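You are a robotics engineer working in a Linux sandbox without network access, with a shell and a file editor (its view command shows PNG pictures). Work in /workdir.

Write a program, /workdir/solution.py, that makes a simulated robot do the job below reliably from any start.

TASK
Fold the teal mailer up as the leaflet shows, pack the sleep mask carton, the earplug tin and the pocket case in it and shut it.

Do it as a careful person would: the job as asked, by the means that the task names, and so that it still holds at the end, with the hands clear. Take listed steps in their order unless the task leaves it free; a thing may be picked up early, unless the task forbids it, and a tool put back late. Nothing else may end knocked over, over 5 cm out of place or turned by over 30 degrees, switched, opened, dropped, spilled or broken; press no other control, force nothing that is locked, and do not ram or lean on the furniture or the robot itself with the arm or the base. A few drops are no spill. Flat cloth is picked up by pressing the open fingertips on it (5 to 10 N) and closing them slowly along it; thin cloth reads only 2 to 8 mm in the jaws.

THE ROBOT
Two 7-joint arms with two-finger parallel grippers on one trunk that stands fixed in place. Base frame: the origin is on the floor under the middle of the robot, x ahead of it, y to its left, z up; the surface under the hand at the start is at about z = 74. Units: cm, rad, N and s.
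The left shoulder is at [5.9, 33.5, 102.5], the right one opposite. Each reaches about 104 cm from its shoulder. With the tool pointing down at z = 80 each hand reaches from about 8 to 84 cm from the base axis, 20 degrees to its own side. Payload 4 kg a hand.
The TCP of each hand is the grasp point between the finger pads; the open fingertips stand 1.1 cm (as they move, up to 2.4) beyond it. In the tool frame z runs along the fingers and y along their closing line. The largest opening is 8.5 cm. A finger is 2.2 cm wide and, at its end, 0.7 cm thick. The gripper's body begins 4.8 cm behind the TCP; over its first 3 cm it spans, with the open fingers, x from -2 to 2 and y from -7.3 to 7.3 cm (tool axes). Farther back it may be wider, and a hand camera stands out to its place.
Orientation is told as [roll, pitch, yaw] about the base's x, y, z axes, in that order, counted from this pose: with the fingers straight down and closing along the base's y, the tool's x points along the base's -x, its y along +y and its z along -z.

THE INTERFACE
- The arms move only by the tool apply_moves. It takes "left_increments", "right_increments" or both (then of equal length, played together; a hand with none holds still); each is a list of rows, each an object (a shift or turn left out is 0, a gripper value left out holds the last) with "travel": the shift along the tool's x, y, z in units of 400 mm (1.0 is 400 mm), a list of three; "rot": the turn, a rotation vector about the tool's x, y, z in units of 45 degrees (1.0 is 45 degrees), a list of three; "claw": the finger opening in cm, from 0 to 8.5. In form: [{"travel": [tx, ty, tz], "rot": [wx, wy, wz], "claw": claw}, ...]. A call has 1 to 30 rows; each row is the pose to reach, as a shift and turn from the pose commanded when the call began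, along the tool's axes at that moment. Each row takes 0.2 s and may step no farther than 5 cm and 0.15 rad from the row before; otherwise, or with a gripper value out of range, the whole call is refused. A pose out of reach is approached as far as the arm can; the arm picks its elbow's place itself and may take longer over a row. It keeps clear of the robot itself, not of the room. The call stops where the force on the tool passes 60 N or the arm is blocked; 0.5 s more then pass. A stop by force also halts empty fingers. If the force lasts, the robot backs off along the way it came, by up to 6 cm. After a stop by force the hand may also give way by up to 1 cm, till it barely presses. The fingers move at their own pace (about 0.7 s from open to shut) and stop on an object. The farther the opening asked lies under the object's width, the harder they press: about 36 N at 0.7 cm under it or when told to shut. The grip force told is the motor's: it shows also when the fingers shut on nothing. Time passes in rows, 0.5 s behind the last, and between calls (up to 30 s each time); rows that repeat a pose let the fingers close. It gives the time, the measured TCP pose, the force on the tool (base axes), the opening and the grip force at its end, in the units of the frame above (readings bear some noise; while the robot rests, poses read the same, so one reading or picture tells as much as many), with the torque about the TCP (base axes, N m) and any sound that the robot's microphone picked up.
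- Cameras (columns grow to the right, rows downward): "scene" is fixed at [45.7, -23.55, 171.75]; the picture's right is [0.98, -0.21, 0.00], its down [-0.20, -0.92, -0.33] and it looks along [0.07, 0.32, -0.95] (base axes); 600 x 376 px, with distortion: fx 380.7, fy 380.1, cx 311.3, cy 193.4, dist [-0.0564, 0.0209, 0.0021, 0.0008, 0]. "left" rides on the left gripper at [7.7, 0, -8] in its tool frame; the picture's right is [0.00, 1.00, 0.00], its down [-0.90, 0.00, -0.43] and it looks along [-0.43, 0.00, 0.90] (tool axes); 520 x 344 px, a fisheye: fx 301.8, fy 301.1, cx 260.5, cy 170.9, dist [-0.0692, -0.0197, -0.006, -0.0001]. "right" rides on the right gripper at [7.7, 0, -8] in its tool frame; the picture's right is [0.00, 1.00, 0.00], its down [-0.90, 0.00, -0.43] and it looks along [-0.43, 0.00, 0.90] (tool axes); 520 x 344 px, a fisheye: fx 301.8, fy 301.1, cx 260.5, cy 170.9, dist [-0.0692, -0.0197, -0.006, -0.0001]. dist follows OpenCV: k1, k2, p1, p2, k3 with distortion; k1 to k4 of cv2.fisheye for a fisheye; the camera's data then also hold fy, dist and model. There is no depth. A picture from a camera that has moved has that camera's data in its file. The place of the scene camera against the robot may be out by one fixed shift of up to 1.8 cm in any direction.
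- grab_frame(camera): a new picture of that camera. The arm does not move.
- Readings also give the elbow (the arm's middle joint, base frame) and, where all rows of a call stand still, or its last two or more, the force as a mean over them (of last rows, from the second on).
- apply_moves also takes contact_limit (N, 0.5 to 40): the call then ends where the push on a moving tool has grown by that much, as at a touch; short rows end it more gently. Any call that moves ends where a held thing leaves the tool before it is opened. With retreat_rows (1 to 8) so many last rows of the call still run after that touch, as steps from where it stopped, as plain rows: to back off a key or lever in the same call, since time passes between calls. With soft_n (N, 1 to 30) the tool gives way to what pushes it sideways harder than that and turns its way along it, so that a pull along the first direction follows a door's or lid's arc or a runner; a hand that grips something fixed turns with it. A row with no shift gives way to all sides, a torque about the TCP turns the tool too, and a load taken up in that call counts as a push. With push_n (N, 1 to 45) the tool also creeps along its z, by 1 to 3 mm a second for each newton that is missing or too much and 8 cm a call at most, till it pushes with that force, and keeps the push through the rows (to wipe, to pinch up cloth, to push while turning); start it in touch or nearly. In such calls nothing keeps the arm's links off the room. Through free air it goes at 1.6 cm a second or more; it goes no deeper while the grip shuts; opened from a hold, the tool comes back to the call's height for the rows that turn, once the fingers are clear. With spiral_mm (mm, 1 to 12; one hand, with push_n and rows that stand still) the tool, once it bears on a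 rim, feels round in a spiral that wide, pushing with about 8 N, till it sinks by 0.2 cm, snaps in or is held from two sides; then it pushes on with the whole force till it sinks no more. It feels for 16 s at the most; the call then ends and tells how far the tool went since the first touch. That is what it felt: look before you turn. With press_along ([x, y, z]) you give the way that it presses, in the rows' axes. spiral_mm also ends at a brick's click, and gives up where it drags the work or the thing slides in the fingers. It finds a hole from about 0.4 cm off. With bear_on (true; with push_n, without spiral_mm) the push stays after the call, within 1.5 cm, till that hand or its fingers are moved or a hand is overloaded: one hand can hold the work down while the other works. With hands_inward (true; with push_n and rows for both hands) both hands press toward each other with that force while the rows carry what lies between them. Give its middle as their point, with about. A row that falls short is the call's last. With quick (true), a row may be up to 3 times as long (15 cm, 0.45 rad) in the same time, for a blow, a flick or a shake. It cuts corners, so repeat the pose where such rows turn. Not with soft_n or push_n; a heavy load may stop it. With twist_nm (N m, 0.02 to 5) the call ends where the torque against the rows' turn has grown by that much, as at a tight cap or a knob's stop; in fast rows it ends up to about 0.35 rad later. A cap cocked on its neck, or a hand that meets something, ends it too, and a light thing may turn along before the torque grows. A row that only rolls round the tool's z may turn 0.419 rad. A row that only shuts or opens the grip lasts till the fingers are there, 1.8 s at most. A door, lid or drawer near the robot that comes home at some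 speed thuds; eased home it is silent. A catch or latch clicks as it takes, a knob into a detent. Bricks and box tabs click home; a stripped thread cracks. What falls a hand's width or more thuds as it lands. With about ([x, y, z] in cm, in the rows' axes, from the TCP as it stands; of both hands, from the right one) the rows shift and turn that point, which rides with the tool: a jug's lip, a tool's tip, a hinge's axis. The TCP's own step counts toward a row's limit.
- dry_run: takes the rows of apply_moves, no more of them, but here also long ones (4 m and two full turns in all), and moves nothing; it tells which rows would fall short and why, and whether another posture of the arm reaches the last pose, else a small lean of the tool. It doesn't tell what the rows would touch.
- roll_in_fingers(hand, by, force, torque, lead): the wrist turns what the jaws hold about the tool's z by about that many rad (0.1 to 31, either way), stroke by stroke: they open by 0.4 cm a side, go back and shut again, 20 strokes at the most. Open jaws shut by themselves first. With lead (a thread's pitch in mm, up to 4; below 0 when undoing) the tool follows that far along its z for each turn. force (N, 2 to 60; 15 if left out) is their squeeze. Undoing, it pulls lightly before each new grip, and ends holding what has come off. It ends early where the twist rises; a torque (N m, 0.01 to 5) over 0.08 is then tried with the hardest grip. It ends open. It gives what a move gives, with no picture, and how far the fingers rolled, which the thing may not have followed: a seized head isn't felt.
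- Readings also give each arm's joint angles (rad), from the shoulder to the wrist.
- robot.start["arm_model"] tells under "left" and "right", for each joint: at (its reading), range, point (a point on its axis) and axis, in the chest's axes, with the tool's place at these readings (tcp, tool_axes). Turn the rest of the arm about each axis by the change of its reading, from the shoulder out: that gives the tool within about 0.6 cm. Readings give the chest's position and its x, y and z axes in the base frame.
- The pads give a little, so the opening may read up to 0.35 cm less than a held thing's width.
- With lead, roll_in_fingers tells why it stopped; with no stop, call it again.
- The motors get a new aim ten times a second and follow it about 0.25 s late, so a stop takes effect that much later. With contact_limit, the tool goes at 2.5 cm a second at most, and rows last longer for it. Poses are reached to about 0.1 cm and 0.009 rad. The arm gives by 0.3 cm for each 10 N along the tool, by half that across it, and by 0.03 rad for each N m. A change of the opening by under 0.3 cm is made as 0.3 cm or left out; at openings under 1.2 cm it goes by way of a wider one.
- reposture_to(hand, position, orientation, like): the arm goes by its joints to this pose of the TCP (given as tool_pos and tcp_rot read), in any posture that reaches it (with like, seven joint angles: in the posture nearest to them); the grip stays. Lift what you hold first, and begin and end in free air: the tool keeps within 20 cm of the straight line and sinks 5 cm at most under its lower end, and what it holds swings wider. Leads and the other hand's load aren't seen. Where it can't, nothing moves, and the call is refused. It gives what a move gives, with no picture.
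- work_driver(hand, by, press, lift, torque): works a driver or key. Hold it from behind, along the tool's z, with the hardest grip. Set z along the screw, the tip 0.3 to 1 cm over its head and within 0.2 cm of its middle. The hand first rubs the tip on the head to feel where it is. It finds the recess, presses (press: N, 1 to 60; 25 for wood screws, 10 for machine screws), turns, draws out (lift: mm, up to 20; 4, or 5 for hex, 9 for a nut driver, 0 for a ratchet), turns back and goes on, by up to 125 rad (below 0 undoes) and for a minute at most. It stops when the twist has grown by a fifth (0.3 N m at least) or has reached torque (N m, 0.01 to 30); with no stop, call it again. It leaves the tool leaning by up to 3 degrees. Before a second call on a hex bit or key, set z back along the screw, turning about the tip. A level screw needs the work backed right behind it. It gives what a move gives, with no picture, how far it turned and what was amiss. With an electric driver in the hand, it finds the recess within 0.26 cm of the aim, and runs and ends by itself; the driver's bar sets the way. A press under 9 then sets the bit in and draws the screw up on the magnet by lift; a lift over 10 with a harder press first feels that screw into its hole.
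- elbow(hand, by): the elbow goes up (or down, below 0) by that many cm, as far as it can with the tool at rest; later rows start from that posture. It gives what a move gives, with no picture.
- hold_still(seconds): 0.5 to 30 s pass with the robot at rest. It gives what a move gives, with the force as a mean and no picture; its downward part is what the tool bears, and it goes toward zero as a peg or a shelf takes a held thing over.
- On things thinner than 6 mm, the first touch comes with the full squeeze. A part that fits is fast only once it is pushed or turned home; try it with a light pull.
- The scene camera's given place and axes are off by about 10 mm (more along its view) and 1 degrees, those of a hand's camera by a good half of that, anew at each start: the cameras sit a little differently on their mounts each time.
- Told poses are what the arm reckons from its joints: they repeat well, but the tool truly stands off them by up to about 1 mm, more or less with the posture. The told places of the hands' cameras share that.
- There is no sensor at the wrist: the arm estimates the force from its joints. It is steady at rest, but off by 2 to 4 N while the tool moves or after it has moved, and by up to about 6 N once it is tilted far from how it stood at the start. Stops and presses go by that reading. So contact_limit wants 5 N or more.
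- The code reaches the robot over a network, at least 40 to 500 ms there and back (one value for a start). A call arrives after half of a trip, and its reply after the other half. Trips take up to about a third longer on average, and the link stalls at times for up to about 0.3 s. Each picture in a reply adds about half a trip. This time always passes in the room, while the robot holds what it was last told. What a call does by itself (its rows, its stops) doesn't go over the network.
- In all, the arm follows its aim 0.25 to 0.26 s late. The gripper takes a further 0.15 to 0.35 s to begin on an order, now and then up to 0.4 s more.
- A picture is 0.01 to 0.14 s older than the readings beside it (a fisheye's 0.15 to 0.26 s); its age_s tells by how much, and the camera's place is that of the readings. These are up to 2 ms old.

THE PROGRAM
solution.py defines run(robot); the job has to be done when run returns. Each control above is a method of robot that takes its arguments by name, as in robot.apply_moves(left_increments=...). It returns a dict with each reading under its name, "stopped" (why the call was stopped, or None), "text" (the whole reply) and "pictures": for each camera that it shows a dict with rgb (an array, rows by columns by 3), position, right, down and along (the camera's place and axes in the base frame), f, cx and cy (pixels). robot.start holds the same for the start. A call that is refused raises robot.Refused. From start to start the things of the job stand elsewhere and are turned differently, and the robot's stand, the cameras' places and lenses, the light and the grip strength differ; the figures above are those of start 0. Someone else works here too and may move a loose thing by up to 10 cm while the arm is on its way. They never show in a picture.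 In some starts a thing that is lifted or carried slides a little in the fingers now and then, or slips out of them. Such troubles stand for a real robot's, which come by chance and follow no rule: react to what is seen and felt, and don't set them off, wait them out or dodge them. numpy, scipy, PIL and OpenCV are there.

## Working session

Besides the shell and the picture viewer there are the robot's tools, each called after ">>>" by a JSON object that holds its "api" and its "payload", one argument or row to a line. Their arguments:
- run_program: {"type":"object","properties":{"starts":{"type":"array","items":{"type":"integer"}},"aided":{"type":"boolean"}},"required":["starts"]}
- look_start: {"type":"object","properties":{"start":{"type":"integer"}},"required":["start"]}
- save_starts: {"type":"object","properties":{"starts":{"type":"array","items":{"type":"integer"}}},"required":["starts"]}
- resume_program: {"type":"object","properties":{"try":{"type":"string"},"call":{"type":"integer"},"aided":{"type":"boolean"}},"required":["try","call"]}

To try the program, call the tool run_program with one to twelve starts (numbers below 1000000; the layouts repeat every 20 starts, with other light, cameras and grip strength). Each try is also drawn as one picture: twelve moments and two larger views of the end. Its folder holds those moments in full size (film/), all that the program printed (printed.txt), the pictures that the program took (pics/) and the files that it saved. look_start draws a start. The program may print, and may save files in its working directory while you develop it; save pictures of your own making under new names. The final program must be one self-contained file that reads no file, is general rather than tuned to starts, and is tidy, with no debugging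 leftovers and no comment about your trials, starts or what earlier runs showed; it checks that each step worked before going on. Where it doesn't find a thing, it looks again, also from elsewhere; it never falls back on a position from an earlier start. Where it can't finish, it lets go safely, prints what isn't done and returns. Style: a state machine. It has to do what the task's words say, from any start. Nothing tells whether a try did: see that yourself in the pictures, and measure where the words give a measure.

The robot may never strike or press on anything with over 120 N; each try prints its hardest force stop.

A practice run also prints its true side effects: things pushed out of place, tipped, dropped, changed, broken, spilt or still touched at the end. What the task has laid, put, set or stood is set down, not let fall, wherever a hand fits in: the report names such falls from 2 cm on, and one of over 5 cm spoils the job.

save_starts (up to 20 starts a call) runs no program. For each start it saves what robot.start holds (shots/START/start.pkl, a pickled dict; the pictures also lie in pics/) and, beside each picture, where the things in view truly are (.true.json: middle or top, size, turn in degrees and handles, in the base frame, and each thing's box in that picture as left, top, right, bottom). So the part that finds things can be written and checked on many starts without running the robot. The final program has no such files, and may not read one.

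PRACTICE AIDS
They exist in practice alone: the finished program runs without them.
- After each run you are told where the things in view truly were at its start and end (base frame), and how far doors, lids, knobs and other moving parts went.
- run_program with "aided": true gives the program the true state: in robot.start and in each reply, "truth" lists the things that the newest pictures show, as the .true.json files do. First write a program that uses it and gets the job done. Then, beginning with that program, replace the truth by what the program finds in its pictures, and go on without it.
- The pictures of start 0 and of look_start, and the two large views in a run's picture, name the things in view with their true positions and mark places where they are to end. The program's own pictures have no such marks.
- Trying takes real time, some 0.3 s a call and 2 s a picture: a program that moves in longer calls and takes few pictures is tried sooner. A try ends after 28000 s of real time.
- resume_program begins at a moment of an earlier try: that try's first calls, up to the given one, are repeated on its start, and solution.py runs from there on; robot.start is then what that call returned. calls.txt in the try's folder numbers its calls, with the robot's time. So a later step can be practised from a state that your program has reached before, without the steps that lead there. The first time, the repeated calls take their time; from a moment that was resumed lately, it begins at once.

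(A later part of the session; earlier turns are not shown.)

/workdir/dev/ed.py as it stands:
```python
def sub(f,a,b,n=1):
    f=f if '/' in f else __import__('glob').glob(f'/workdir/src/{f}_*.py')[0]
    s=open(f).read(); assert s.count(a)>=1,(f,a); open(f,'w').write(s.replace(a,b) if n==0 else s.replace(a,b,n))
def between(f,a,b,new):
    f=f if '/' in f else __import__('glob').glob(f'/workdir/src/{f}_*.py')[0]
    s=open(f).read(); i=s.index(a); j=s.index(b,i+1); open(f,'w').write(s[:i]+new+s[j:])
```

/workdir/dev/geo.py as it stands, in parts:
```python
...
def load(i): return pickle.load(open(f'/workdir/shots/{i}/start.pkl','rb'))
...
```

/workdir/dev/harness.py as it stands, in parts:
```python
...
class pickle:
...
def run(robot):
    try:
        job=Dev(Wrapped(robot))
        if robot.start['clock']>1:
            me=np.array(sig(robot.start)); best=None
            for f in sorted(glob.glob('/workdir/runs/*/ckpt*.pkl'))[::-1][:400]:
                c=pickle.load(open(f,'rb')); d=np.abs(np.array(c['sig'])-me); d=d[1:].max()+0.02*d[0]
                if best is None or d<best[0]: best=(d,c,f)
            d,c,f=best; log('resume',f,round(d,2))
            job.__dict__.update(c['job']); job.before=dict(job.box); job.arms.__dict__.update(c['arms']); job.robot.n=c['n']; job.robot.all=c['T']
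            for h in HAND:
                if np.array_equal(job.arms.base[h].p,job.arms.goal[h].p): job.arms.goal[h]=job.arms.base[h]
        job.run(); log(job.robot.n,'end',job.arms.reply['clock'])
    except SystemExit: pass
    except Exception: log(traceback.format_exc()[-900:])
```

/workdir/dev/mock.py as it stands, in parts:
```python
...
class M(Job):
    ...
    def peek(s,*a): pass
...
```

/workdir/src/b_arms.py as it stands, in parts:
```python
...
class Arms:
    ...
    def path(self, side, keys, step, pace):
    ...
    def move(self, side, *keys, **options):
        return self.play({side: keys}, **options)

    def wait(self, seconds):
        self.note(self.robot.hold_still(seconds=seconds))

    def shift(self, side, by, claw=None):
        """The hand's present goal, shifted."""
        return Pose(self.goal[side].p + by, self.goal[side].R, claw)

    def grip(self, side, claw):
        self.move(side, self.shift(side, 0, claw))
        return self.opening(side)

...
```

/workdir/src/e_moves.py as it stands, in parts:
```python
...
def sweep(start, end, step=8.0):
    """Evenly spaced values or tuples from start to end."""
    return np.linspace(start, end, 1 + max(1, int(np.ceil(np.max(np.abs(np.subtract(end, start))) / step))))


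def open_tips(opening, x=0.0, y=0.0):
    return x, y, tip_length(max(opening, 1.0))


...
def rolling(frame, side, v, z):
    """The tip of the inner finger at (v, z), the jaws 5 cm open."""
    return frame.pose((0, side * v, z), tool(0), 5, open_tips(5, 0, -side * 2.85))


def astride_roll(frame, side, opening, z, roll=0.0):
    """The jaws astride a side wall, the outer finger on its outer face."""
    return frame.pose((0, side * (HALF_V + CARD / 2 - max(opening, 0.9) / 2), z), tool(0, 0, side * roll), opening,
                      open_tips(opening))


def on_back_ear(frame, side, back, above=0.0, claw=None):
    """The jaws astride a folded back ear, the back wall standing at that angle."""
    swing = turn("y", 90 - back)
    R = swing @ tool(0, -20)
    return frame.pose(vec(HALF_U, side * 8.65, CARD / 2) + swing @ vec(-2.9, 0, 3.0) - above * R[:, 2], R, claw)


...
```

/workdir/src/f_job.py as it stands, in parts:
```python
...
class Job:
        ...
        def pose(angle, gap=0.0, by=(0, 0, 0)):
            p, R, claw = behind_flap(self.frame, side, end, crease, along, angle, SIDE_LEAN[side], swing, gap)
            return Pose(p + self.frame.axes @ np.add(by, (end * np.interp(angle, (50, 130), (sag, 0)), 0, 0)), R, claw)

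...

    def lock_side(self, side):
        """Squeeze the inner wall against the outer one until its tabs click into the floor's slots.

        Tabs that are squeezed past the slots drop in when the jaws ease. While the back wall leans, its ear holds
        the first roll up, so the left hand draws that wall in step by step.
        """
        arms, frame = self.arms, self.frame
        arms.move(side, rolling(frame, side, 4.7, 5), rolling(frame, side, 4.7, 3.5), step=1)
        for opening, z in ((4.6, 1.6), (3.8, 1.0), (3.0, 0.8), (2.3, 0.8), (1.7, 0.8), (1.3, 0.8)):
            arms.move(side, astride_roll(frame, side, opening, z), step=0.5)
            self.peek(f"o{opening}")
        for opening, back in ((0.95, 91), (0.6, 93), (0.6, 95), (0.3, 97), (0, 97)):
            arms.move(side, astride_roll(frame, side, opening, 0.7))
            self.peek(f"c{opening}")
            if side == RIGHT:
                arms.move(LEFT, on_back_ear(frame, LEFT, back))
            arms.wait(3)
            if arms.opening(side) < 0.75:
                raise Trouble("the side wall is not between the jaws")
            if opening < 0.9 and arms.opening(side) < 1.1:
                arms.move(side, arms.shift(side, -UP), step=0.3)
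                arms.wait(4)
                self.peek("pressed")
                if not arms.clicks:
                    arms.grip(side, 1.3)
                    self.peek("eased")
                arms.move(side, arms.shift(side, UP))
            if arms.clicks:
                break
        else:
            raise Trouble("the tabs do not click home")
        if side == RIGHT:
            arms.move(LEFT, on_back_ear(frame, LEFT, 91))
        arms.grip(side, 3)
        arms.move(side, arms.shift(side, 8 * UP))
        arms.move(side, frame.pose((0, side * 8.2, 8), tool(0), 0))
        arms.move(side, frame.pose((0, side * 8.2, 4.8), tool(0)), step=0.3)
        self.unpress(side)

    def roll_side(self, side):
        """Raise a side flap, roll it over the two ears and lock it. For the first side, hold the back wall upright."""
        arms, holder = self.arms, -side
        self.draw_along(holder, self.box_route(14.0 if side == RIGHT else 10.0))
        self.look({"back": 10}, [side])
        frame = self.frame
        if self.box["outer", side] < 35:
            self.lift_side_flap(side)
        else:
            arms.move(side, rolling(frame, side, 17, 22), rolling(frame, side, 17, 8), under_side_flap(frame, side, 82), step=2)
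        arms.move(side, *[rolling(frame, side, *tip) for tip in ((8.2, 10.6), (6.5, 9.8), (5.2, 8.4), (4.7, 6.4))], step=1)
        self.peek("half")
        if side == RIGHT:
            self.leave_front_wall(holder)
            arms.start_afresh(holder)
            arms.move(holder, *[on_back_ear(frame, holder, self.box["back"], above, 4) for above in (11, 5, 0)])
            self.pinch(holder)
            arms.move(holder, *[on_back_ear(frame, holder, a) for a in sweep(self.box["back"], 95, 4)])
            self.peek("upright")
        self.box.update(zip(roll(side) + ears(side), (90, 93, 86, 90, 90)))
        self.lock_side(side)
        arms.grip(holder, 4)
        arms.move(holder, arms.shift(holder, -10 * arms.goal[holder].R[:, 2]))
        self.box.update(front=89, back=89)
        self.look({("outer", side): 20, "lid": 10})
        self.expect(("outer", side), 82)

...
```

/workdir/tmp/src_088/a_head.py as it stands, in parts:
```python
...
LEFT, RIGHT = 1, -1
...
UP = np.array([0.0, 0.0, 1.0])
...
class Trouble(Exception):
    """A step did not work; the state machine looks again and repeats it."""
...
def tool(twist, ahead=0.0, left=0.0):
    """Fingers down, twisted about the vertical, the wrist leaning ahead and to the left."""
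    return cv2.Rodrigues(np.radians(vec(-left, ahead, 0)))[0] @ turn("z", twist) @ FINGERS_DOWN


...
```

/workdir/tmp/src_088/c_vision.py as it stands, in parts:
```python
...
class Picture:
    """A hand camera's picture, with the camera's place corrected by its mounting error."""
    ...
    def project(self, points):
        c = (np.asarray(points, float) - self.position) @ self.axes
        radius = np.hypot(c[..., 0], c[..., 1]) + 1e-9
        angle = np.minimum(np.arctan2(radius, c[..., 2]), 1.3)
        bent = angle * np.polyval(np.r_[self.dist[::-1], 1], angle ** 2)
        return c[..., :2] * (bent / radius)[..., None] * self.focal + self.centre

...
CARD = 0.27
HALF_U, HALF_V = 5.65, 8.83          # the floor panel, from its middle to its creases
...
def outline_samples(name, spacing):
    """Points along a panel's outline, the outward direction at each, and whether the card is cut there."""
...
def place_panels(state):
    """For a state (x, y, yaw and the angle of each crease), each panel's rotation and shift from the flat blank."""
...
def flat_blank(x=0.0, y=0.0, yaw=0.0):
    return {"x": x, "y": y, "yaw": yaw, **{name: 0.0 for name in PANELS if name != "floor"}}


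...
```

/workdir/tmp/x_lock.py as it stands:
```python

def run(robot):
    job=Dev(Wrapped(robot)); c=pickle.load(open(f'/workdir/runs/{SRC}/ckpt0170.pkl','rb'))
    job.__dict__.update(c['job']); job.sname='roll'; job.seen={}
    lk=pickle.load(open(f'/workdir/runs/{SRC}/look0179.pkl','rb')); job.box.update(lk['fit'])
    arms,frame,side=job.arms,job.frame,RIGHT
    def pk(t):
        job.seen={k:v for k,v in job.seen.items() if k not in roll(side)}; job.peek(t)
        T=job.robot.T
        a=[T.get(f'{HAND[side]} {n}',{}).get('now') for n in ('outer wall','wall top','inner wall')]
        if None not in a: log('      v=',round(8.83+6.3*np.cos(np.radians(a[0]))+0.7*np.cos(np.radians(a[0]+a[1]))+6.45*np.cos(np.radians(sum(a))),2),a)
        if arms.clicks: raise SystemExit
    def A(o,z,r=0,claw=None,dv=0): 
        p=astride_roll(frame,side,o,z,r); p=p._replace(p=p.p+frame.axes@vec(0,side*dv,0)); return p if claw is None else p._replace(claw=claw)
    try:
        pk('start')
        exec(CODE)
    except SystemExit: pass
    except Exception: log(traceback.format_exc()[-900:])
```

View /workdir/tmp/v2.png

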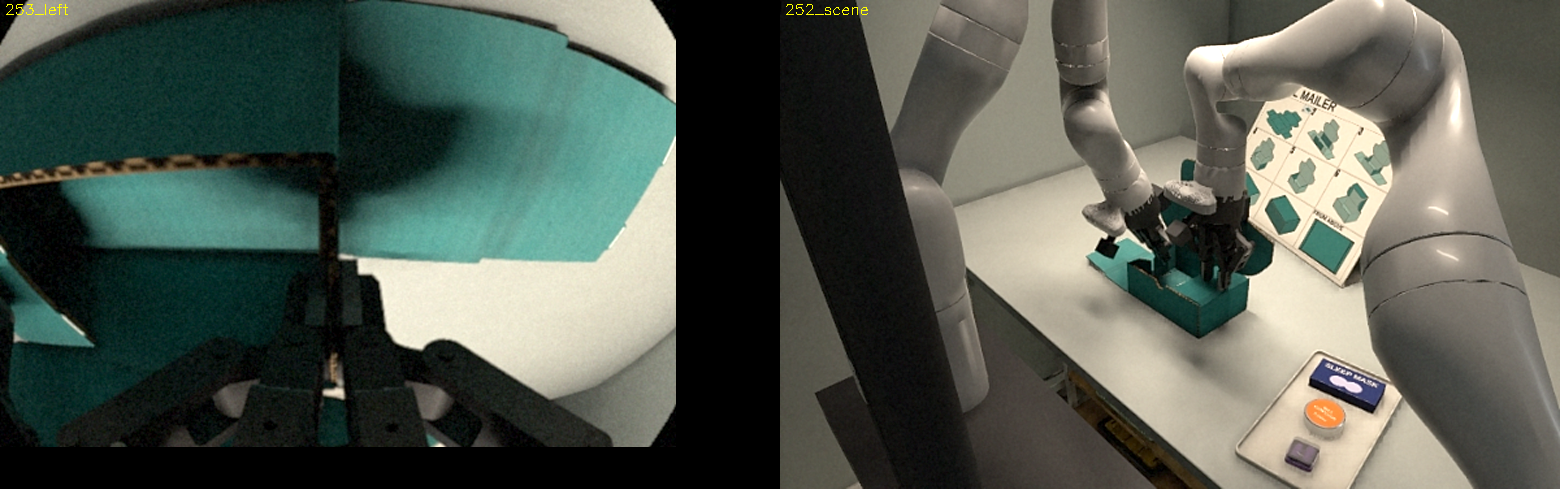

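```bash
cd /workdir && cat > tmp/code.txt <<'E'
CODE='''
for b in (88,85,82,78):
    arms.move(side,A(1.5,0.8)); arms.move(side,A(1.5,2.4)); arms.move(LEFT,on_back_ear(frame,LEFT,b)); job.seen={}; job.peek(f'back{b}',('scene','right'))
    arms.move(side,A(0.85,1.4),step=0.2); pk(f'slide')
    arms.move(side,A(0.85,0.2),step=0.2); pk(f'slid')
'''
E
dev/mk "PEEK=['roll']; CAMS=('scene',); SRC='097_start109'; $(cat tmp/code.txt)" tmp/x_lock.py
```

```text
(no output)
```

>>> {"api": "resume_program", "payload": {
  "try": "097_start109",
  "call": 210,
  "aided": true
}}

```text
start 109: the program ran to its end; ended at 609 s after 40 calls; force stops 0; side effects: order box left back ear is still touched; order box right side is still touched; order box right inner is still touched; picture: runs/100_start109/film.png
truly, at the start (base frame, cm): teal mailer middle [40.2, 24.1, 74.1], turned -117.0 degrees; sleep mask carton middle [48.5, -7.1, 75.3], turned -11.0 degrees; teal mailer inside top [40.6, 23.9, 74.3], turned -117.0 degrees; earplug tin middle [46.8, -14.4, 75.3], turned -23.0 degrees; pocket case middle [45.6, -21.3, 75.3], turned -7.0 degrees; order tray middle [46.9, -13.9, 74.5], turned -13.0 degrees; teal mailer left wall top middle [47.2, 37.9, 74.1], turned to 0.0 degrees (shut 90.0, open 0.0); teal mailer left back ear middle [52.9, 30.0, 74.1], turned to 0.0 degrees (shut 90.0, open 0.0); teal mailer left outer wall middle [45.6, 34.8, 74.1], turned to -0.0 degrees (shut 90.0, open 0.0); teal mailer left inner wall middle [48.8, 41.0, 74.1], turned to 0.0 degrees (shut 90.0, open 0.0); teal mailer left lid wing middle [60.4, 25.2, 74.1], turned to 0.0 degrees (shut 90.0, open 0.0); teal mailer left front ear middle [37.5, 37.8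, 74.1], turned to -0.0 degrees (shut 90.0, open 0.0); teal mailer back wall middle [48.1, 20.1, 74.1], turned to -0.0 degrees (shut 90.0, open 0.0); teal mailer lid middle [55.8, 16.2, 74.1], turned to -0.0 degrees (shut 90.0, open 0.0); teal mailer front wall middle [32.4, 28.1, 74.1], turned to 0.0 degrees (shut 90.0, open 0.0); teal mailer right lid wing middle [51.3, 7.3, 74.1], turned to 0.0 degrees (shut 90.0, open 0.0)
truly, at the end (base frame, cm): teal mailer middle [45.1, 22.1, 74.4], turned -89.0 degrees; sleep mask carton middle [48.5, -7.1, 75.3], turned -11.0 degrees; teal mailer inside top [45.6, 22.1, 74.6], turned -89.0 degrees; earplug tin middle [46.8, -14.4, 75.3], turned -23.0 degrees; teal mailer right outer wall middle [45.4, 13.3, 77.6], turned to 90.4 degrees (shut 90.0, open 0.0); teal mailer right inner wall middle [45.4, 13.9, 77.9], turned to 118.6 degrees (shut 90.0, open 0.0); teal mailer left back ear middle [48.8, 30.6, 77.6], turned to 89.5 degrees (shut 90.0, open 0.0); teal mailer right front ear middle [42.2, 13.5, 77.6], turned to 89.9 degrees (shut 90.0, open 0.0); teal mailer right wall top middle [45.5, 13.6, 80.9], turned to 61.0 degrees (shut 90.0, open 0.0); teal mailer left front ear middle [42.0, 30.4, 77.6], turned to 91.6 degrees (shut 90.0, open 0.0); teal mailer left outer wall middle [45.0, 34.1, 74.7], turned to 4.3 degrees (shut 90.0, open 0.0); teal mailer left lid wing middle [53.1, 32.1, 85.8], turned to 0.1 degrees (shut 90.0, open 0.0); teal mailer left wall top middle [45.0, 37.5, 75.0], turned to 0.6 degrees (shut 90.0, open 0.0); teal mailer back wall middle [51.4, 22.1, 77.3], turned to 81.7 degrees (shut 90.0, open 0.0); teal mailer front wall middle [39.6, 22.0, 77.8], turned to 89.8 degrees (shut 90.0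, open 0.0); teal mailer lid middle [53.2, 22.1, 85.7], turned to -1.3 degrees (shut 90.0, open 0.0)
truly, parts that move: teal mailer left wall top turns from 90 (shut) to 0 (open) degrees: 0 at the start, 0 to 0.6 on the way, 0.6 at the end; teal mailer left back ear turns from 90 (shut) to 0 (open) degrees: 0 at the start, 0 to 90.1 on the way, 89.5 at the end; teal mailer left outer wall turns from 90 (shut) to 0 (open) degrees: -0 at the start, -0 to 4.4 on the way, 4.3 at the end; teal mailer left inner wall turns from 90 (shut) to 0 (open) degrees: 0 at the start, 0 to 0 on the way, 0 at the end; teal mailer left lid wing turns from 90 (shut) to 0 (open) degrees: 0 at the start, 0 to 0.1 on the way, 0.1 at the end; teal mailer left front ear turns from 90 (shut) to 0 (open) degrees: -0 at the start, -0 to 91.6 on the way, 91.6 at the end; teal mailer back wall turns from 90 (shut) to 0 (open) degrees: -0 at the start, -0 to 91.4 on the way, 81.7 at the end; teal mailer lid turns from 90 (shut) to 0 (open) degrees: -0 at the start, -1.5 to -0 on the way, -1.3 at the end
```

```bash
cd /workdir && cat runs/100*/log.txt | cut -c1-220
```

```text
  1 start |l[2.6 8.6 3.1] F[-1. -0.  9.] o0.27 |r[ 0.  -8.4  0.8] F[-2. -1.  1.] o1.09 [44.8, 22.0, 74.1] 0 t 0 ro90 ri116 lbe90 rfe90 rs62 lfe92 lo4 BA91 FR90 
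      v= 8.0 [90.2, 61.7, 116.4]
  6 back88 |l[3.  8.6 3.4] F[1. 1. 9.] o0.27 |r[ 0.  -8.1  2.6] F[-2. -1. -2.] o1.56 [44.9, 22.0, 74.7] 0 t 5 ri114 ro90 rs58 lbe90 rfe90 lfe92 lo4 BA90 FR90 
   ! 7 ['stopped in row 6 (right hand): the held thing left the tool; the commanded pose is now the measured one']
  9 slide |l[3.  8.6 3.4] F[2. 0. 4.] o0.27 |r[ 0.  -8.4  1.6] F[-2.  2.  2.] o0.94 [44.9, 22.1, 74.3] 0 t 1 ri119 ro90 rs61 BA86 
      v= 8.17 [90.4, 61.0, 118.6]
  11 slid |l[2.9 8.6 3.4] F[ 1. -1.  5.] o0.27 |r[ 0.  -8.5  0.3] F[-1.  1.  3.] o0.94 [44.9, 22.0, 74.1] 0 t 0 ro90 ri119 rs61 
      v= 8.17 [90.4, 60.9, 118.7]
  16 back85 |l[3.1 8.6 3.5] F[-2. -2.  8.] o0.27 |r[ 0.  -8.2  2.5] F[-1. -2.  0.] o1.56 [44.9, 22.0, 74.9] 0 t 7 ri117 ro90 lbe89 rs55 rfe90 lfe92 lo4 BA89 FR90 
  18 slide |l[3.2 8.7 3.5] F[ 1. -0.  5.] o0.27 |r[ 0.  -8.4  1.9] F[-2. -2.  9.] o0.94 [44.9, 22.1, 74.6] 0 t 4 ri120 ro90 rs60 BA87 
      v= 8.18 [90.4, 59.9, 119.7]
  20 slid |l[3.1 8.7 3.4] F[2. 1. 2.] o0.31 |r[-0.1 -8.3  1.4] F[-6. -5. 20.] o0.94 [45.1, 22.2, 74.1] 0 t 0 ri118 ro90 rs61 BA85 
      v= 8.17 [90.4, 61.1, 118.5]
  25 back82 |l[3.1 8.6 3.6] F[-1. -1.  4.] o0.31 |r[-0.  -8.2  2.5] F[-0.  1.  3.] o1.48 [45.0, 22.0, 75.1] 0 t 9 ri117 ro90 lbe90 rfe90 rs56 lfe92 lo4 BA90 FR90 
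  27 slide |l[3.3 8.6 3.6] F[-0. -1.  2.] o0.31 |r[ 0.  -8.4  1.6] F[1. 1. 6.] o0.94 [45.0, 22.0, 74.7] 0 t 5 ro90 ri119 rs60 BA87 
      v= 8.17 [90.4, 60.5, 119.1]
   ! 28 ['stopped in row 3 (right hand): the held thing left the tool; the commanded pose is now the measured one']
  30 slid |l[3.3 8.6 3.6] F[-0. -1.  2.] o0.31 |r[-0.  -8.5  0.5] F[-0. -1.  6.] o0.97 [45.1, 22.0, 74.3] 0 t 2 ro90 ri119 rs61 BA84 
      v= 8.17 [90.4, 61.0, 118.6]
  35 back78 |l[3.4 8.6 3.7] F[-0.  0.  4.] o0.31 |r[ 0.  -8.2  2.4] F[-2. -0.  0.] o1.56 [45.0, 22.0, 75.3] 0 t 11 ri117 ro90 lbe90 rfe90 rs56 lfe92 lo4 BA88 FR90 
   ! 36 ['stopped in row 6 (right hand): the held thing left the tool; the commanded pose is now the measured one']
  38 slide |l[3.5 8.7 3.7] F[-0. -0.  2.] o0.31 |r[-0.  -8.5  1.4] F[-2. -1.  2.] o0.97 [45.1, 22.0, 74.7] 1 t 6 ro90 ri120 rs60 BA83 
      v= 8.18 [90.4, 59.8, 119.8]
  40 slid |l[3.5 8.7 3.8] F[-1.  1.  1.] o0.31 |r[-0.  -8.4  1.1] F[-5. -3. 14.] o0.94 [45.2, 22.1, 74.5] 1 t 3 ro90 ri119 rs61 
      v= 8.17 [90.4, 60.9, 118.7]
```

```bash
cd /workdir && python3 - <<'E'
import sys; sys.path.insert(0,'dev')
from ed import *
sub('f','''((8.2, 10.6), (6.5, 9.8), (5.2, 8.4), (4.7, 6.4))], step=1)''','''((8.2, 10.6), (6.5, 9.8), (5.2, 8.4))], step=1)''')
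sub('f','''        arms.move(side, rolling(frame, side, 4.7, 5), rolling(frame, side, 4.7, 3.5), step=1)
''','''        arms.move(side, rolling(frame, side, 4.7, 6.4), step=1)
        self.peek("level")
        arms.move(side, rolling(frame, side, 4.7, 3.5), step=1)
''')
s=open('dev/harness.py').read()
s=s.replace("job.robot.n=c['n'];","job.arms.clicks*=job.tries>0; job.robot.n=c['n'];")
open('dev/harness.py','w').write(s)
E
dev/mk "PEEK=['roll']; STOP='pack'; TRUTH=False; HALT=True; CAMS=('scene',)"
```

```text
(no output)
```

>>> {"api": "resume_program", "payload": {
  "try": "088_start106",
  "call": 170,
  "aided": true
}}

```text
start 106: the program ran to its end; ended at 598 s after 89 calls; force stops 0; side effects: order box lid is still touched; order box left back ear is still touched; order box right inner is still touched; picture: runs/101_start106/film.png
truly, at the start (base frame, cm): teal mailer middle [41.0, 30.4, 74.1], turned -86.0 degrees; sleep mask carton middle [46.2, -4.3, 75.3], turned -78.0 degrees; teal mailer inside top [41.4, 30.4, 74.3], turned -86.0 degrees; earplug tin middle [38.8, -5.6, 75.3], turned -90.0 degrees; pocket case middle [32.0, -7.1, 75.3], turned -74.0 degrees; order tray middle [39.3, -5.5, 74.5], turned -80.0 degrees; teal mailer right inner wall middle [42.2, 11.5, 74.1], turned to 0.0 degrees (shut 90.0, open 0.0); teal mailer right wall top middle [42.0, 14.9, 74.1], turned to 0.0 degrees (shut 90.0, open 0.0); teal mailer right outer wall middle [41.7, 18.4, 74.1], turned to -0.0 degrees (shut 90.0, open 0.0); teal mailer right back ear middle [50.3, 19.9, 74.1], turned to 0.0 degrees (shut 90.0, open 0.0); teal mailer left back ear middle [48.9, 41.9, 74.1], turned to 0.0 degrees (shut 90.0, open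 0.0); teal mailer left wall top middle [40.0, 45.8, 74.1], turned to 0.0 degrees (shut 90.0, open 0.0); teal mailer left outer wall middle [40.2, 42.3, 74.1], turned to -0.0 degrees (shut 90.0, open 0.0); teal mailer left inner wall middle [39.7, 49.2, 74.1], turned to 0.0 degrees (shut 90.0, open 0.0); teal mailer right front ear middle [33.0, 18.8, 74.1], turned to -0.0 degrees (shut 90.0, open 0.0); teal mailer left lid wing middle [57.8, 41.5, 74.1], turned to 0.0 degrees (shut 90.0, open 0.0)
truly, at the end (base frame, cm): teal mailer middle [44.8, 26.7, 74.1], turned -89.0 degrees; sleep mask carton middle [46.2, -4.3, 75.3], turned -78.0 degrees; teal mailer inside top [45.2, 26.7, 74.3], turned -89.0 degrees; earplug tin middle [38.8, -5.6, 75.3], turned -90.0 degrees; pocket case middle [32.0, -7.1, 75.3], turned -74.0 degrees; teal mailer right outer wall middle [45.0, 17.9, 77.3], turned to 89.9 degrees (shut 90.0, open 0.0); teal mailer right inner wall middle [45.0, 18.6, 77.6], turned to 110.0 degrees (shut 90.0, open 0.0); teal mailer left back ear middle [47.8, 35.3, 77.1], turned to 88.8 degrees (shut 90.0, open 0.0); teal mailer right front ear middle [41.8, 18.2, 77.2], turned to 89.6 degrees (shut 90.0, open 0.0); teal mailer right wall top middle [45.0, 18.2, 80.6], turned to 67.7 degrees (shut 90.0, open 0.0); teal mailer left front ear middle [41.5, 35.1, 77.2], turned to 91.7 degrees (shut 90.0, open 0.0); teal mailer left outer wall middle [44.7, 38.7, 74.3], turned to 3.6 degrees (shut 90.0, open 0.0); teal mailer left lid wing middle [50.0, 36.8, 86.0], turned to -0.0 degrees (shut 90.0, open 0.0); teal mailer left wall top middle [44.6, 42.2, 74.6], turned to 0.8 degrees (shut 90.0, open 0.0); teal mailer back wall middle [50.4, 26.8, 77.3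], turned to 91.3 degrees (shut 90.0, open 0.0); teal mailer front wall middle [39.2, 26.6, 77.3], turned to 89.5 degrees (shut 90.0, open 0.0)
truly, parts that move: teal mailer right inner wall turns from 90 (shut) to 0 (open) degrees: 0 at the start, 0 to 113 on the way, 110 at the end; teal mailer right wall top turns from 90 (shut) to 0 (open) degrees: 0 at the start, 0 to 72.5 on the way, 67.7 at the end; teal mailer right outer wall turns from 90 (shut) to 0 (open) degrees: -0 at the start, -0 to 90.7 on the way, 89.9 at the end; teal mailer right back ear turns from 90 (shut) to 0 (open) degrees: 0 at the start, 0 to 98.7 on the way, 89.6 at the end; teal mailer left back ear turns from 90 (shut) to 0 (open) degrees: 0 at the start, 0 to 91.7 on the way, 88.8 at the end; teal mailer left wall top turns from 90 (shut) to 0 (open) degrees: 0 at the start, -0.2 to 1.1 on the way, 0.8 at the end; teal mailer left outer wall turns from 90 (shut) to 0 (open) degrees: -0 at the start, -0 to 17.4 on the way, 3.6 at the end; teal mailer left inner wall turns from 90 (shut) to 0 (open) degrees: 0 at the start, 0 to 0.2 on the way, 0.2 at the end
```

```bash
cd /workdir && cat runs/101*/log.txt | cut -c1-220
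```

```text
resume /workdir/runs/094_start106/ckpt0170.pkl 0.0
170 == roll_side (-1,) try0 t=462
  179 look [44.9 26.7 -0.3] err [ 0.  -0.  -0.3] sup 0.78 BA 66/68
  189 half |l[-5.7  3.5  3.2] F[ 1.  1. -2.] o0.29 |r[-0.2 -8.   8.1] F[-1. -1.  0.] o5.07 [45.0, 26.9, 74.2] 0 t 0 ri14 rs49 ro91 rbe97 lo5 
  197 upright |l[2.7 8.8 3.1] F[2. 2. 6.] o0.29 |r[-0.2 -8.   8.1] F[-3. -3.  1.] o5.04 [44.9, 26.9, 74.2] 0 t 0 lbe90 ri10 rs54 rw-3 rbe91 
  199 level |l[2.7 8.8 3.1] F[2. 2. 6.] o0.29 |r[-0.2 -7.5  6.3] F[-4. -0.  2.] o5.07 [44.8, 26.9, 74.1] 0 t 0 rs71 ri22 rbe90 
  202 o4.6 |l[2.7 8.8 3.1] F[1. 2. 7.] o0.29 |r[-0.1 -6.6  1.4] F[-4.  0. -1.] o4.68 [44.8, 26.9, 74.1] 0 t 0 ri71 rs72 rfe97 BA91 
  204 o3.8 |l[2.6 8.6 3.1] F[2. 1. 6.] o0.29 |r[-0.1 -7.1  1. ] F[-4. -1.  3.] o3.85 [44.8, 26.7, 74.1] 0 t 0 ri84 rfe94 rs69 
  206 o3.0 |l[2.6 8.6 3.1] F[2. 1. 6.] o0.29 |r[-0.1 -7.5  0.7] F[-1. -2. -1.] o2.89 [44.8, 26.7, 74.2] 0 t 0 ri92 
  208 o2.3 |l[2.6 8.6 3.1] F[1. 1. 6.] o0.29 |r[-0.1 -7.8  0.8] F[-2. -0. -1.] o2.16 [44.8, 26.8, 74.1] 0 t 0 ri99 rfe92 
  210 o1.7 |l[2.6 8.6 3.1] F[1. 1. 6.] o0.29 |r[-0.1 -8.1  0.8] F[-2.  0. -2.] o1.56 [44.8, 26.7, 74.1] 0 t 0 ri104 
  212 o1.3 |l[2.6 8.6 3.1] F[1. 1. 6.] o0.29 |r[-0.1 -8.3  0.7] F[-2. -1. -2.] o1.33 [44.8, 26.7, 74.2] 0 t 0 ri107 rfe90 
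  214 c0.95 |l[2.6 8.6 3.1] F[1. 0. 7.] o0.29 |r[-0.1 -8.5  0.7] F[-2. -2. -0.] o0.91 [44.8, 26.7, 74.1] 0 t 0 ri111 
  218 c0.6 |l[2.8 8.6 3.2] F[ 0. -1.  2.] o0.29 |r[-0.1 -8.5  0.7] F[-2.  3. -2.] o0.91 [44.8, 26.7, 74.2] 0 t 0 BA88 
  223 pressed |l[2.7 8.6 3.2] F[-0. -1.  0.] o0.29 |r[-0.1 -8.5  0.7] F[-4. -6. 14.] o0.96 [44.8, 26.7, 74.1] 0 t 0 BA90 
  225 eased |l[2.7 8.6 3.2] F[-1. -2.  2.] o0.29 |r[-0.1 -8.5  0.7] F[-1.  1. -1.] o1.27 [44.8, 26.7, 74.2] 1 t 0 rs67 
  228 c0.6 |l[2.7 8.7 3.2] F[-1. -2.  2.] o0.29 |r[-0.1 -8.5  0.7] F[-0. -1. -1.] o0.96 [44.8, 26.7, 74.2] 0 t 0 ri113 
  233 pressed |l[2.6 8.6 3.1] F[ 2. -1.  4.] o0.29 |r[-0.1 -8.4  0.7] F[-3. -5. 14.] o0.96 [44.8, 26.7, 74.1] 0 t 0  
  235 eased |l[2.6 8.6 3.1] F[ 2. -1.  5.] o0.29 |r[-0.1 -8.4  0.7] F[ 0. -0. -1.] o1.27 [44.8, 26.7, 74.2] 0 t 0 ri111 
  238 c0.3 |l[2.7 8.6 3.1] F[ 1. -1.  5.] o0.29 |r[-0.1 -8.5  0.7] F[-1.  3. -2.] o0.91 [44.8, 26.7, 74.2] 0 t 0 ri113 
  243 pressed |l[2.6 8.7 3.1] F[ 2. -0.  6.] o0.29 |r[-0.1 -8.4  0.7] F[-5. -5. 13.] o0.91 [44.8, 26.8, 74.1] 1 t 0  
  245 eased |l[2.6 8.7 3.1] F[ 2. -0.  6.] o0.29 |r[-0.2 -8.4  0.7] F[-1.  2. -2.] o1.33 [44.8, 26.8, 74.2] 1 t 0 ri111 
  248 c0 |l[2.6 8.7 3.1] F[2. 0. 6.] o0.29 |r[-0.1 -8.4  0.7] F[-4.  0. -1.] o0.91 [44.8, 26.7, 74.2] 1 t 0 ri113 
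  253 pressed |l[2.6 8.7 3.1] F[ 3. -1.  4.] o0.29 |r[-0.1 -8.4  0.6] F[-6. -4. 11.] o0.91 [44.8, 26.7, 74.1] 1 t 0  
  255 eased |l[2.6 8.7 3.1] F[ 2. -1.  6.] o0.29 |r[-0.1 -8.4  0.6] F[-3.  1. -3.] o1.33 [44.8, 26.7, 74.1] 1 t 0 ri110 
  TROUBLE 256 the tabs do not click home ['roll_side:1270', 'lock_side:1241'] |l[2.6 8.7 3.1] F[ 1. -1.  7.] o0.29 |r[-0.1 -8.4  0.7] F[-3. -0. -1.] o1.33
```

```bash
cd /workdir && python3 - <<'E'
import sys; sys.path.insert(0,'dev')
from ed import *
sub('f','''sweep(self.box["back"], 95, 4)''','''sweep(self.box["back"], 89, 4)''')
sub('f','''            self.peek("upright")
''','''            self.peek("upright",('scene','right','left'))
''')
E
dev/mk "PEEK=['roll']; STOP='pack'; TRUTH=False; HALT=True; CAMS=('scene',)"
cat > tmp/ov.py <<'E'
import sys,json,numpy as np,cv2
from PIL import Image
src=''.join(open(f).read() for f in ['/workdir/src/a_head.py','/workdir/src/c_vision.py'])
exec(src)
import pickle
lk=pickle.load(open('/workdir/runs/094_start106/look0179.pkl','rb'))
d=json.load(open('/workdir/runs/096_start106/pics/253_left.json')); print(d.keys())
d['rgb']=np.array(Image.open('/workdir/runs/096_start106/pics/253_left.png').convert('RGB'))
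p=Picture(1,d,lk['errors'][1])
st=flat_blank(44.8,26.8,0.0); st['outer',1]=4.5; st['strip',1]=0.9
S=3
im=cv2.resize(d['rgb'],None,fx=S,fy=S,interpolation=cv2.INTER_CUBIC); im=np.clip(im*1.3,0,255).astype(np.uint8)
pl=place_panels(st)
for n in [('outer',1),('strip',1),('inner',1)]:
    R,t=pl[n]; pts=outline_samples(n,0.2)[0]+UP*CARD/2
    for q in (p.project(pts@R.T+t)+0.5)*S: cv2.circle(im,tuple(int(x) for x in q),1,(255,0,0),-1)
Image.fromarray(im[:700,700:]).save('/workdir/tmp/v1.png')
E
python3 tmp/ov.py
```

```text
dict_keys(['position', 'right', 'down', 'along', 'f', 'cx', 'cy', 'fy', 'dist', 'model', 'age_s'])
```

>>> {"api": "resume_program", "payload": {
  "try": "088_start106",
  "call": 170,
  "aided": true
}}

```text
start 106: the program ran to its end; ended at 642 s after 116 calls; force stops 0; side effects: none; picture: runs/102_start106/film.png
truly, at the start (base frame, cm): teal mailer middle [41.0, 30.4, 74.1], turned -86.0 degrees; sleep mask carton middle [46.2, -4.3, 75.3], turned -78.0 degrees; teal mailer inside top [41.4, 30.4, 74.3], turned -86.0 degrees; earplug tin middle [38.8, -5.6, 75.3], turned -90.0 degrees; pocket case middle [32.0, -7.1, 75.3], turned -74.0 degrees; order tray middle [39.3, -5.5, 74.5], turned -80.0 degrees; teal mailer right inner wall middle [42.2, 11.5, 74.1], turned to 0.0 degrees (shut 90.0, open 0.0); teal mailer right wall top middle [42.0, 14.9, 74.1], turned to 0.0 degrees (shut 90.0, open 0.0); teal mailer right outer wall middle [41.7, 18.4, 74.1], turned to -0.0 degrees (shut 90.0, open 0.0); teal mailer right back ear middle [50.3, 19.9, 74.1], turned to 0.0 degrees (shut 90.0, open 0.0); teal mailer left back ear middle [48.9, 41.9, 74.1], turned to 0.0 degrees (shut 90.0, open 0.0); teal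 mailer left wall top middle [40.0, 45.8, 74.1], turned to 0.0 degrees (shut 90.0, open 0.0); teal mailer left outer wall middle [40.2, 42.3, 74.1], turned to -0.0 degrees (shut 90.0, open 0.0); teal mailer left inner wall middle [39.7, 49.2, 74.1], turned to 0.0 degrees (shut 90.0, open 0.0); teal mailer right front ear middle [33.0, 18.8, 74.1], turned to -0.0 degrees (shut 90.0, open 0.0); teal mailer left lid wing middle [57.8, 41.5, 74.1], turned to 0.0 degrees (shut 90.0, open 0.0)
truly, at the end (base frame, cm): teal mailer middle [45.2, 13.6, 74.1], turned -90.0 degrees; sleep mask carton middle [46.2, -4.3, 75.3], turned -78.0 degrees; teal mailer inside top [45.6, 13.6, 74.3], turned -90.0 degrees; earplug tin middle [38.8, -5.6, 75.3], turned -90.0 degrees; pocket case middle [32.0, -7.1, 75.3], turned -74.0 degrees; teal mailer right lid wing middle [50.6, 3.6, 86.0], turned to 0.3 degrees (shut 90.0, open 0.0); teal mailer left lid wing middle [50.7, 23.6, 86.0], turned to -0.4 degrees (shut 90.0, open 0.0); teal mailer tuck flap middle [50.4, 13.6, 94.2], turned to -0.4 degrees (shut 90.0, open 0.0); teal mailer left wall top middle [45.2, 22.1, 80.4], turned to 93.2 degrees (shut 90.0, open 0.0); teal mailer right wall top middle [45.1, 5.1, 80.4], turned to 92.8 degrees (shut 90.0, open 0.0); teal mailer lid middle [50.7, 13.6, 85.9], turned to 2.8 degrees (shut 90.0, open 0.0); teal mailer left outer wall middle [45.2, 22.5, 77.3], turned to 89.6 degrees (shut 90.0, open 0.0); teal mailer right outer wall middle [45.1, 4.8, 77.3], turned to 89.6 degrees (shut 90.0, open 0.0); teal mailer left inner wall middle [45.2, 21.8, 77.3], turned to 86.1 degrees (shut 90.0, open 0.0); teal mailer right inner wall middle [45.1, 5.5, 77.3], turned to 86.5 degrees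 (shut 90.0, open 0.0); order tray middle [39.3, -5.5, 74.5], turned -80.0 degrees
truly, parts that move: teal mailer right inner wall turns from 90 (shut) to 0 (open) degrees: 0 at the start, 0 to 99.4 on the way, 86.5 at the end; teal mailer right wall top turns from 90 (shut) to 0 (open) degrees: 0 at the start, 0 to 98.6 on the way, 92.8 at the end; teal mailer right outer wall turns from 90 (shut) to 0 (open) degrees: -0 at the start, -0 to 90.7 on the way, 89.6 at the end; teal mailer right back ear turns from 90 (shut) to 0 (open) degrees: 0 at the start, 0 to 98.6 on the way, 89.5 at the end; teal mailer left back ear turns from 90 (shut) to 0 (open) degrees: 0 at the start, 0 to 91.7 on the way, 89.5 at the end; teal mailer left wall top turns from 90 (shut) to 0 (open) degrees: 0 at the start, -0.2 to 99.3 on the way, 93.2 at the end; teal mailer left outer wall turns from 90 (shut) to 0 (open) degrees: -0 at the start, -0 to 90.4 on the way, 89.6 at the end; teal mailer left inner wall turns from 90 (shut) to 0 (open) degrees: 0 at the start, 0 to 108.3 on the way, 86.1 at the end
```

```bash
cd /workdir && cat runs/102*/log.txt | cut -c1-220
```

```text
resume /workdir/runs/101_start106/ckpt0170.pkl 0.0
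170 == roll_side (-1,) try0 t=462
  179 look [44.9 26.8  0.5] err [-0.3  0.1  0.5] sup 0.78 BA 66/68
  189 half |l[-5.4  3.4  3.1] F[ 1.  1. -1.] o0.29 |r[-0.3 -8.1  8.1] F[-1.  1. -0.] o4.99 [45.2, 26.8, 74.2] 0 t 0 ri14 rs49 ro91 rbe97 lo4 
  199 upright |l[2.8 8.6 3.2] F[ 1.  1. -1.] o0.29 |r[-0.2 -8.2  8.1] F[-3. -3. -0.] o4.97 [45.3, 26.9, 74.2] 0 t 1 ri9 rs56 rbe92 
  201 level |l[2.8 8.5 3.2] F[ 1.  1. -1.] o0.29 |r[-0.2 -7.6  6.1] F[-1. -1. -1.] o4.97 [45.3, 26.9, 74.2] 0 t 1 rs84 lbe90 
  204 o4.6 |l[2.8 8.5 3.2] F[-0. -1. -1.] o0.29 |r[-0.3 -6.7  1.4] F[-2.  0.  2.] o4.60 [45.4, 26.8, 74.2] 1 t 1 ri43 rfe95 rs98 
  206 o3.8 |l[2.8 8.6 3.2] F[-1. -1.  0.] o0.29 |r[-0.2 -7.1  1. ] F[-2.  1.  2.] o3.85 [45.4, 26.8, 74.2] 1 t 1 ri52 
  208 o3.0 |l[2.8 8.5 3.2] F[ 1. -1.  0.] o0.29 |r[-0.2 -7.5  0.8] F[-3.  1. -1.] o3.04 [45.4, 26.8, 74.3] 1 t 1 ri60 rfe93 rbe90 
  210 o2.3 |l[2.8 8.7 3.2] F[ 1.  3. -0.] o0.29 |r[-0.2 -7.9  1. ] F[-3. -2. -0.] o1.79 [45.4, 27.1, 74.2] 1 t 1 ri98 rfe90 rs74 
  212 o1.7 |l[2.8 8.5 3.2] F[-2. -2.  0.] o0.29 |r[-0.3 -8.1  0.8] F[-1.  1. -2.] o1.87 [45.4, 26.8, 74.3] 1 t 1 ri96 rs76 
   ! 213 ['heard: click, click', 'stopped in row 1 (right hand): the held thing left the tool; the commanded pose is now the measured one']
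  215 o1.3 |l[2.8 8.6 3.2] F[-0.  1. -1.] o0.29 |r[ 0.  -8.3  0.8] F[-0. -2. -2.] o1.35 [45.5, 26.8, 74.2] 2 t 1 ri99 rs80 BA90 
  217 c0.95 |l[2.8 8.7 3.2] F[-0.  1. -1.] o0.29 |r[-0.  -8.5  0.8] F[-2. -0.  1.] o0.96 [45.5, 26.9, 74.2] 1 t 1  
  230 look [45.4 26.8  2.5] err [-0.2 -0.  -0.5] sup 0.81 LI 5/3 ro 90/90
231 == roll_side (1,) try0 t=558
  239 look [44.9 13.6  0. ] err [-0.1 -0.   0. ] sup 0.65 BA 89/91
  249 half |l[0.  8.  8.2] F[-1.  0.  2.] o5.04 |r[-5.6 -2.6  3.1] F[-3. -1. -0.] o0.31 [45.0, 13.5, 74.3] 0 t 1 li12 ls50 lo90 lbe90 
  251 level |l[-0.   7.5  6.2] F[-1.  0.  1.] o5.04 |r[-5.6 -2.6  3. ] F[-3. -1.  0.] o0.29 [45.0, 13.5, 74.2] 0 t 1 ls83 li11 
  254 o4.6 |l[0.  6.6 1.5] F[-1. -2.  2.] o4.68 |r[-5.6 -2.6  3. ] F[-2. -1.  1.] o0.29 [45.0, 13.5, 74.2] 0 t 0 li42 ls99 BA88 
  256 o3.8 |l[0. 7. 1.] F[-1. -1.  4.] o3.80 |r[-5.6 -2.6  3. ] F[-2. -0.  1.] o0.29 [45.0, 13.5, 74.2] 0 t 0 li52 
  258 o3.0 |l[0.1 7.4 0.8] F[-0.  2.  2.] o2.96 |r[-5.5 -2.6  3. ] F[-3. -0.  1.] o0.29 [45.1, 13.5, 74.2] 0 t 1 li62 lfe90 
  260 o2.3 |l[0.  7.7 0.8] F[ 0. -0. -0.] o2.37 |r[-5.5 -2.6  3. ] F[-3.  1.  0.] o0.29 [45.1, 13.5, 74.2] 0 t 0 li98 ls74 
  262 o1.7 |l[0.1 8.  0.8] F[-0. -1.  0.] o1.77 |r[-5.5 -2.6  3. ] F[-4. -0.  1.] o0.29 [45.1, 13.5, 74.2] 0 t 1  
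  264 o1.3 |l[0.  8.2 0.9] F[-2. -1.  0.] o1.43 |r[-5.5 -2.6  3. ] F[-4.  1.  0.] o0.29 [45.1, 13.5, 74.2] 0 t 1 li104 ls71 
   ! 265 ['stopped in row 1 (left hand): the held thing left the tool; the commanded pose is now the measured one']
  267 c0.95 |l[0.1 8.5 0.8] F[-0.  1.  3.] o0.91 |r[-5.5 -2.6  3. ] F[-3. -1. -4.] o0.29 [45.1, 13.5, 74.2] 0 t 0 li107 ls74 
  270 c0.6 |l[0.  8.5 0.8] F[-0.  2.  2.] o0.91 |r[-5.5 -2.5  3.1] F[-4. -1. -4.] o0.29 [45.1, 13.6, 74.2] 0 t 0 li105 ls76 
   ! 273 ['heard: click, click']
  274 pressed |l[0.1 8.5 0.6] F[-4.  1. 20.] o0.91 |r[-5.5 -2.5  3. ] F[-2. -1. -7.] o0.29 [45.1, 13.5, 74.2] 0 t 0 li100 ls80 
  285 look [45.1 13.6 -0.8] err [-0.1  0.  -0.8] sup 0.79 LI 3/3 lo 90/90
286 == pack ('carton',) try0 t=642
```

View /workdir/tmp/v1.png

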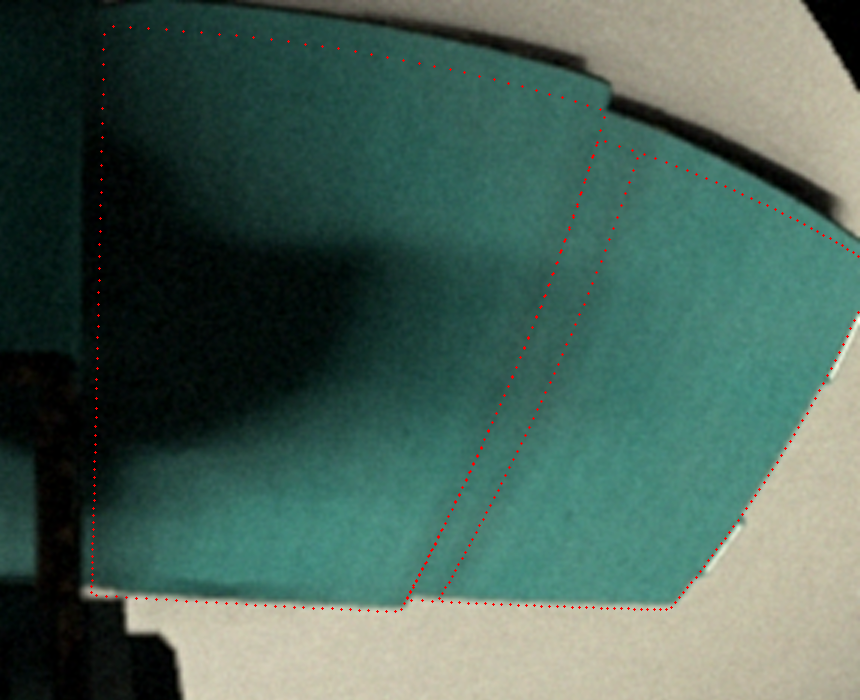

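```bash
cd /workdir && python3 - <<'E'
import sys; sys.path.insert(0,'dev')
from ed import *
between('f','    def lock_side(self, side):','        arms.grip(side, 3)','''    def lock_side(self, side):
        """Swing the inner wall down and squeeze it against the outer one until its tabs click into the floor's slots."""
        arms, frame = self.arms, self.frame
        arms.move(side, rolling(frame, side, 4.7, 6.4), step=1)
        self.peek("level")
        arms.move(side, rolling(frame, side, 4.7, 3.5), step=1)
        for opening, z in ((4.6, 1.6), (3.8, 1.0), (3.0, 0.8), (2.3, 0.8), (1.7, 0.8), (1.3, 0.8)):
            arms.move(side, astride_roll(frame, side, opening, z), step=0.5)
        self.peek("near")
        for opening, depth in ((0.95, 0.2), (0.6, 1.0), (0.9, 1.0), (0.6, 1.5), (0, 1.5)):
            arms.move(side, astride_roll(frame, side, opening, 0.7))
            if arms.opening(side) < 0.75:
                raise Trouble("the side wall is not between the jaws")
            arms.move(side, arms.shift(side, -depth * UP), step=0.3)
            arms.wait(4)
            self.peek("pressed")
            arms.move(side, arms.shift(side, depth * UP))
            if arms.clicks:
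                break
        else:
            raise Trouble("the tabs do not click home")
''')
sub('f','''        """Raise a side flap, roll it over the two ears and lock it. For the first side, hold the back wall upright."""''','''        """Raise a side flap, roll it over the two ears and lock it.

        For the first side the left hand holds the back wall just short of upright: if that wall leans out, its ear
        holds the roll up, and if it leans in, the roll lands on its top edge.
        """''')
sub('f','''sweep(self.box["back"], 89, 4)''','''sweep(self.box["back"], 87, 4)''')
sub('f','''self.peek("upright",('scene','right','left'))''','''self.peek("upright")''')
sub('e','''def astride_roll(frame, side, opening, z, roll=0.0):
    """The jaws astride a side wall, the outer finger on its outer face."""
    return frame.pose((0, side * (HALF_V + CARD / 2 - max(opening, 0.9) / 2), z), tool(0, 0, side * roll), opening,
                      open_tips(opening))
''','''def astride_roll(frame, side, opening, z):
    """The jaws astride a side wall, the outer finger on its outer face."""
    return frame.pose((0, side * (HALF_V + CARD / 2 - max(opening, 0.9) / 2), z), tool(0), opening, open_tips(opening))
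''')
E
dev/mk "PEEK=['roll']; STOP=None; TRUTH=False; HALT=False; CAMS=('scene',)"
```

```text
(no output)
```

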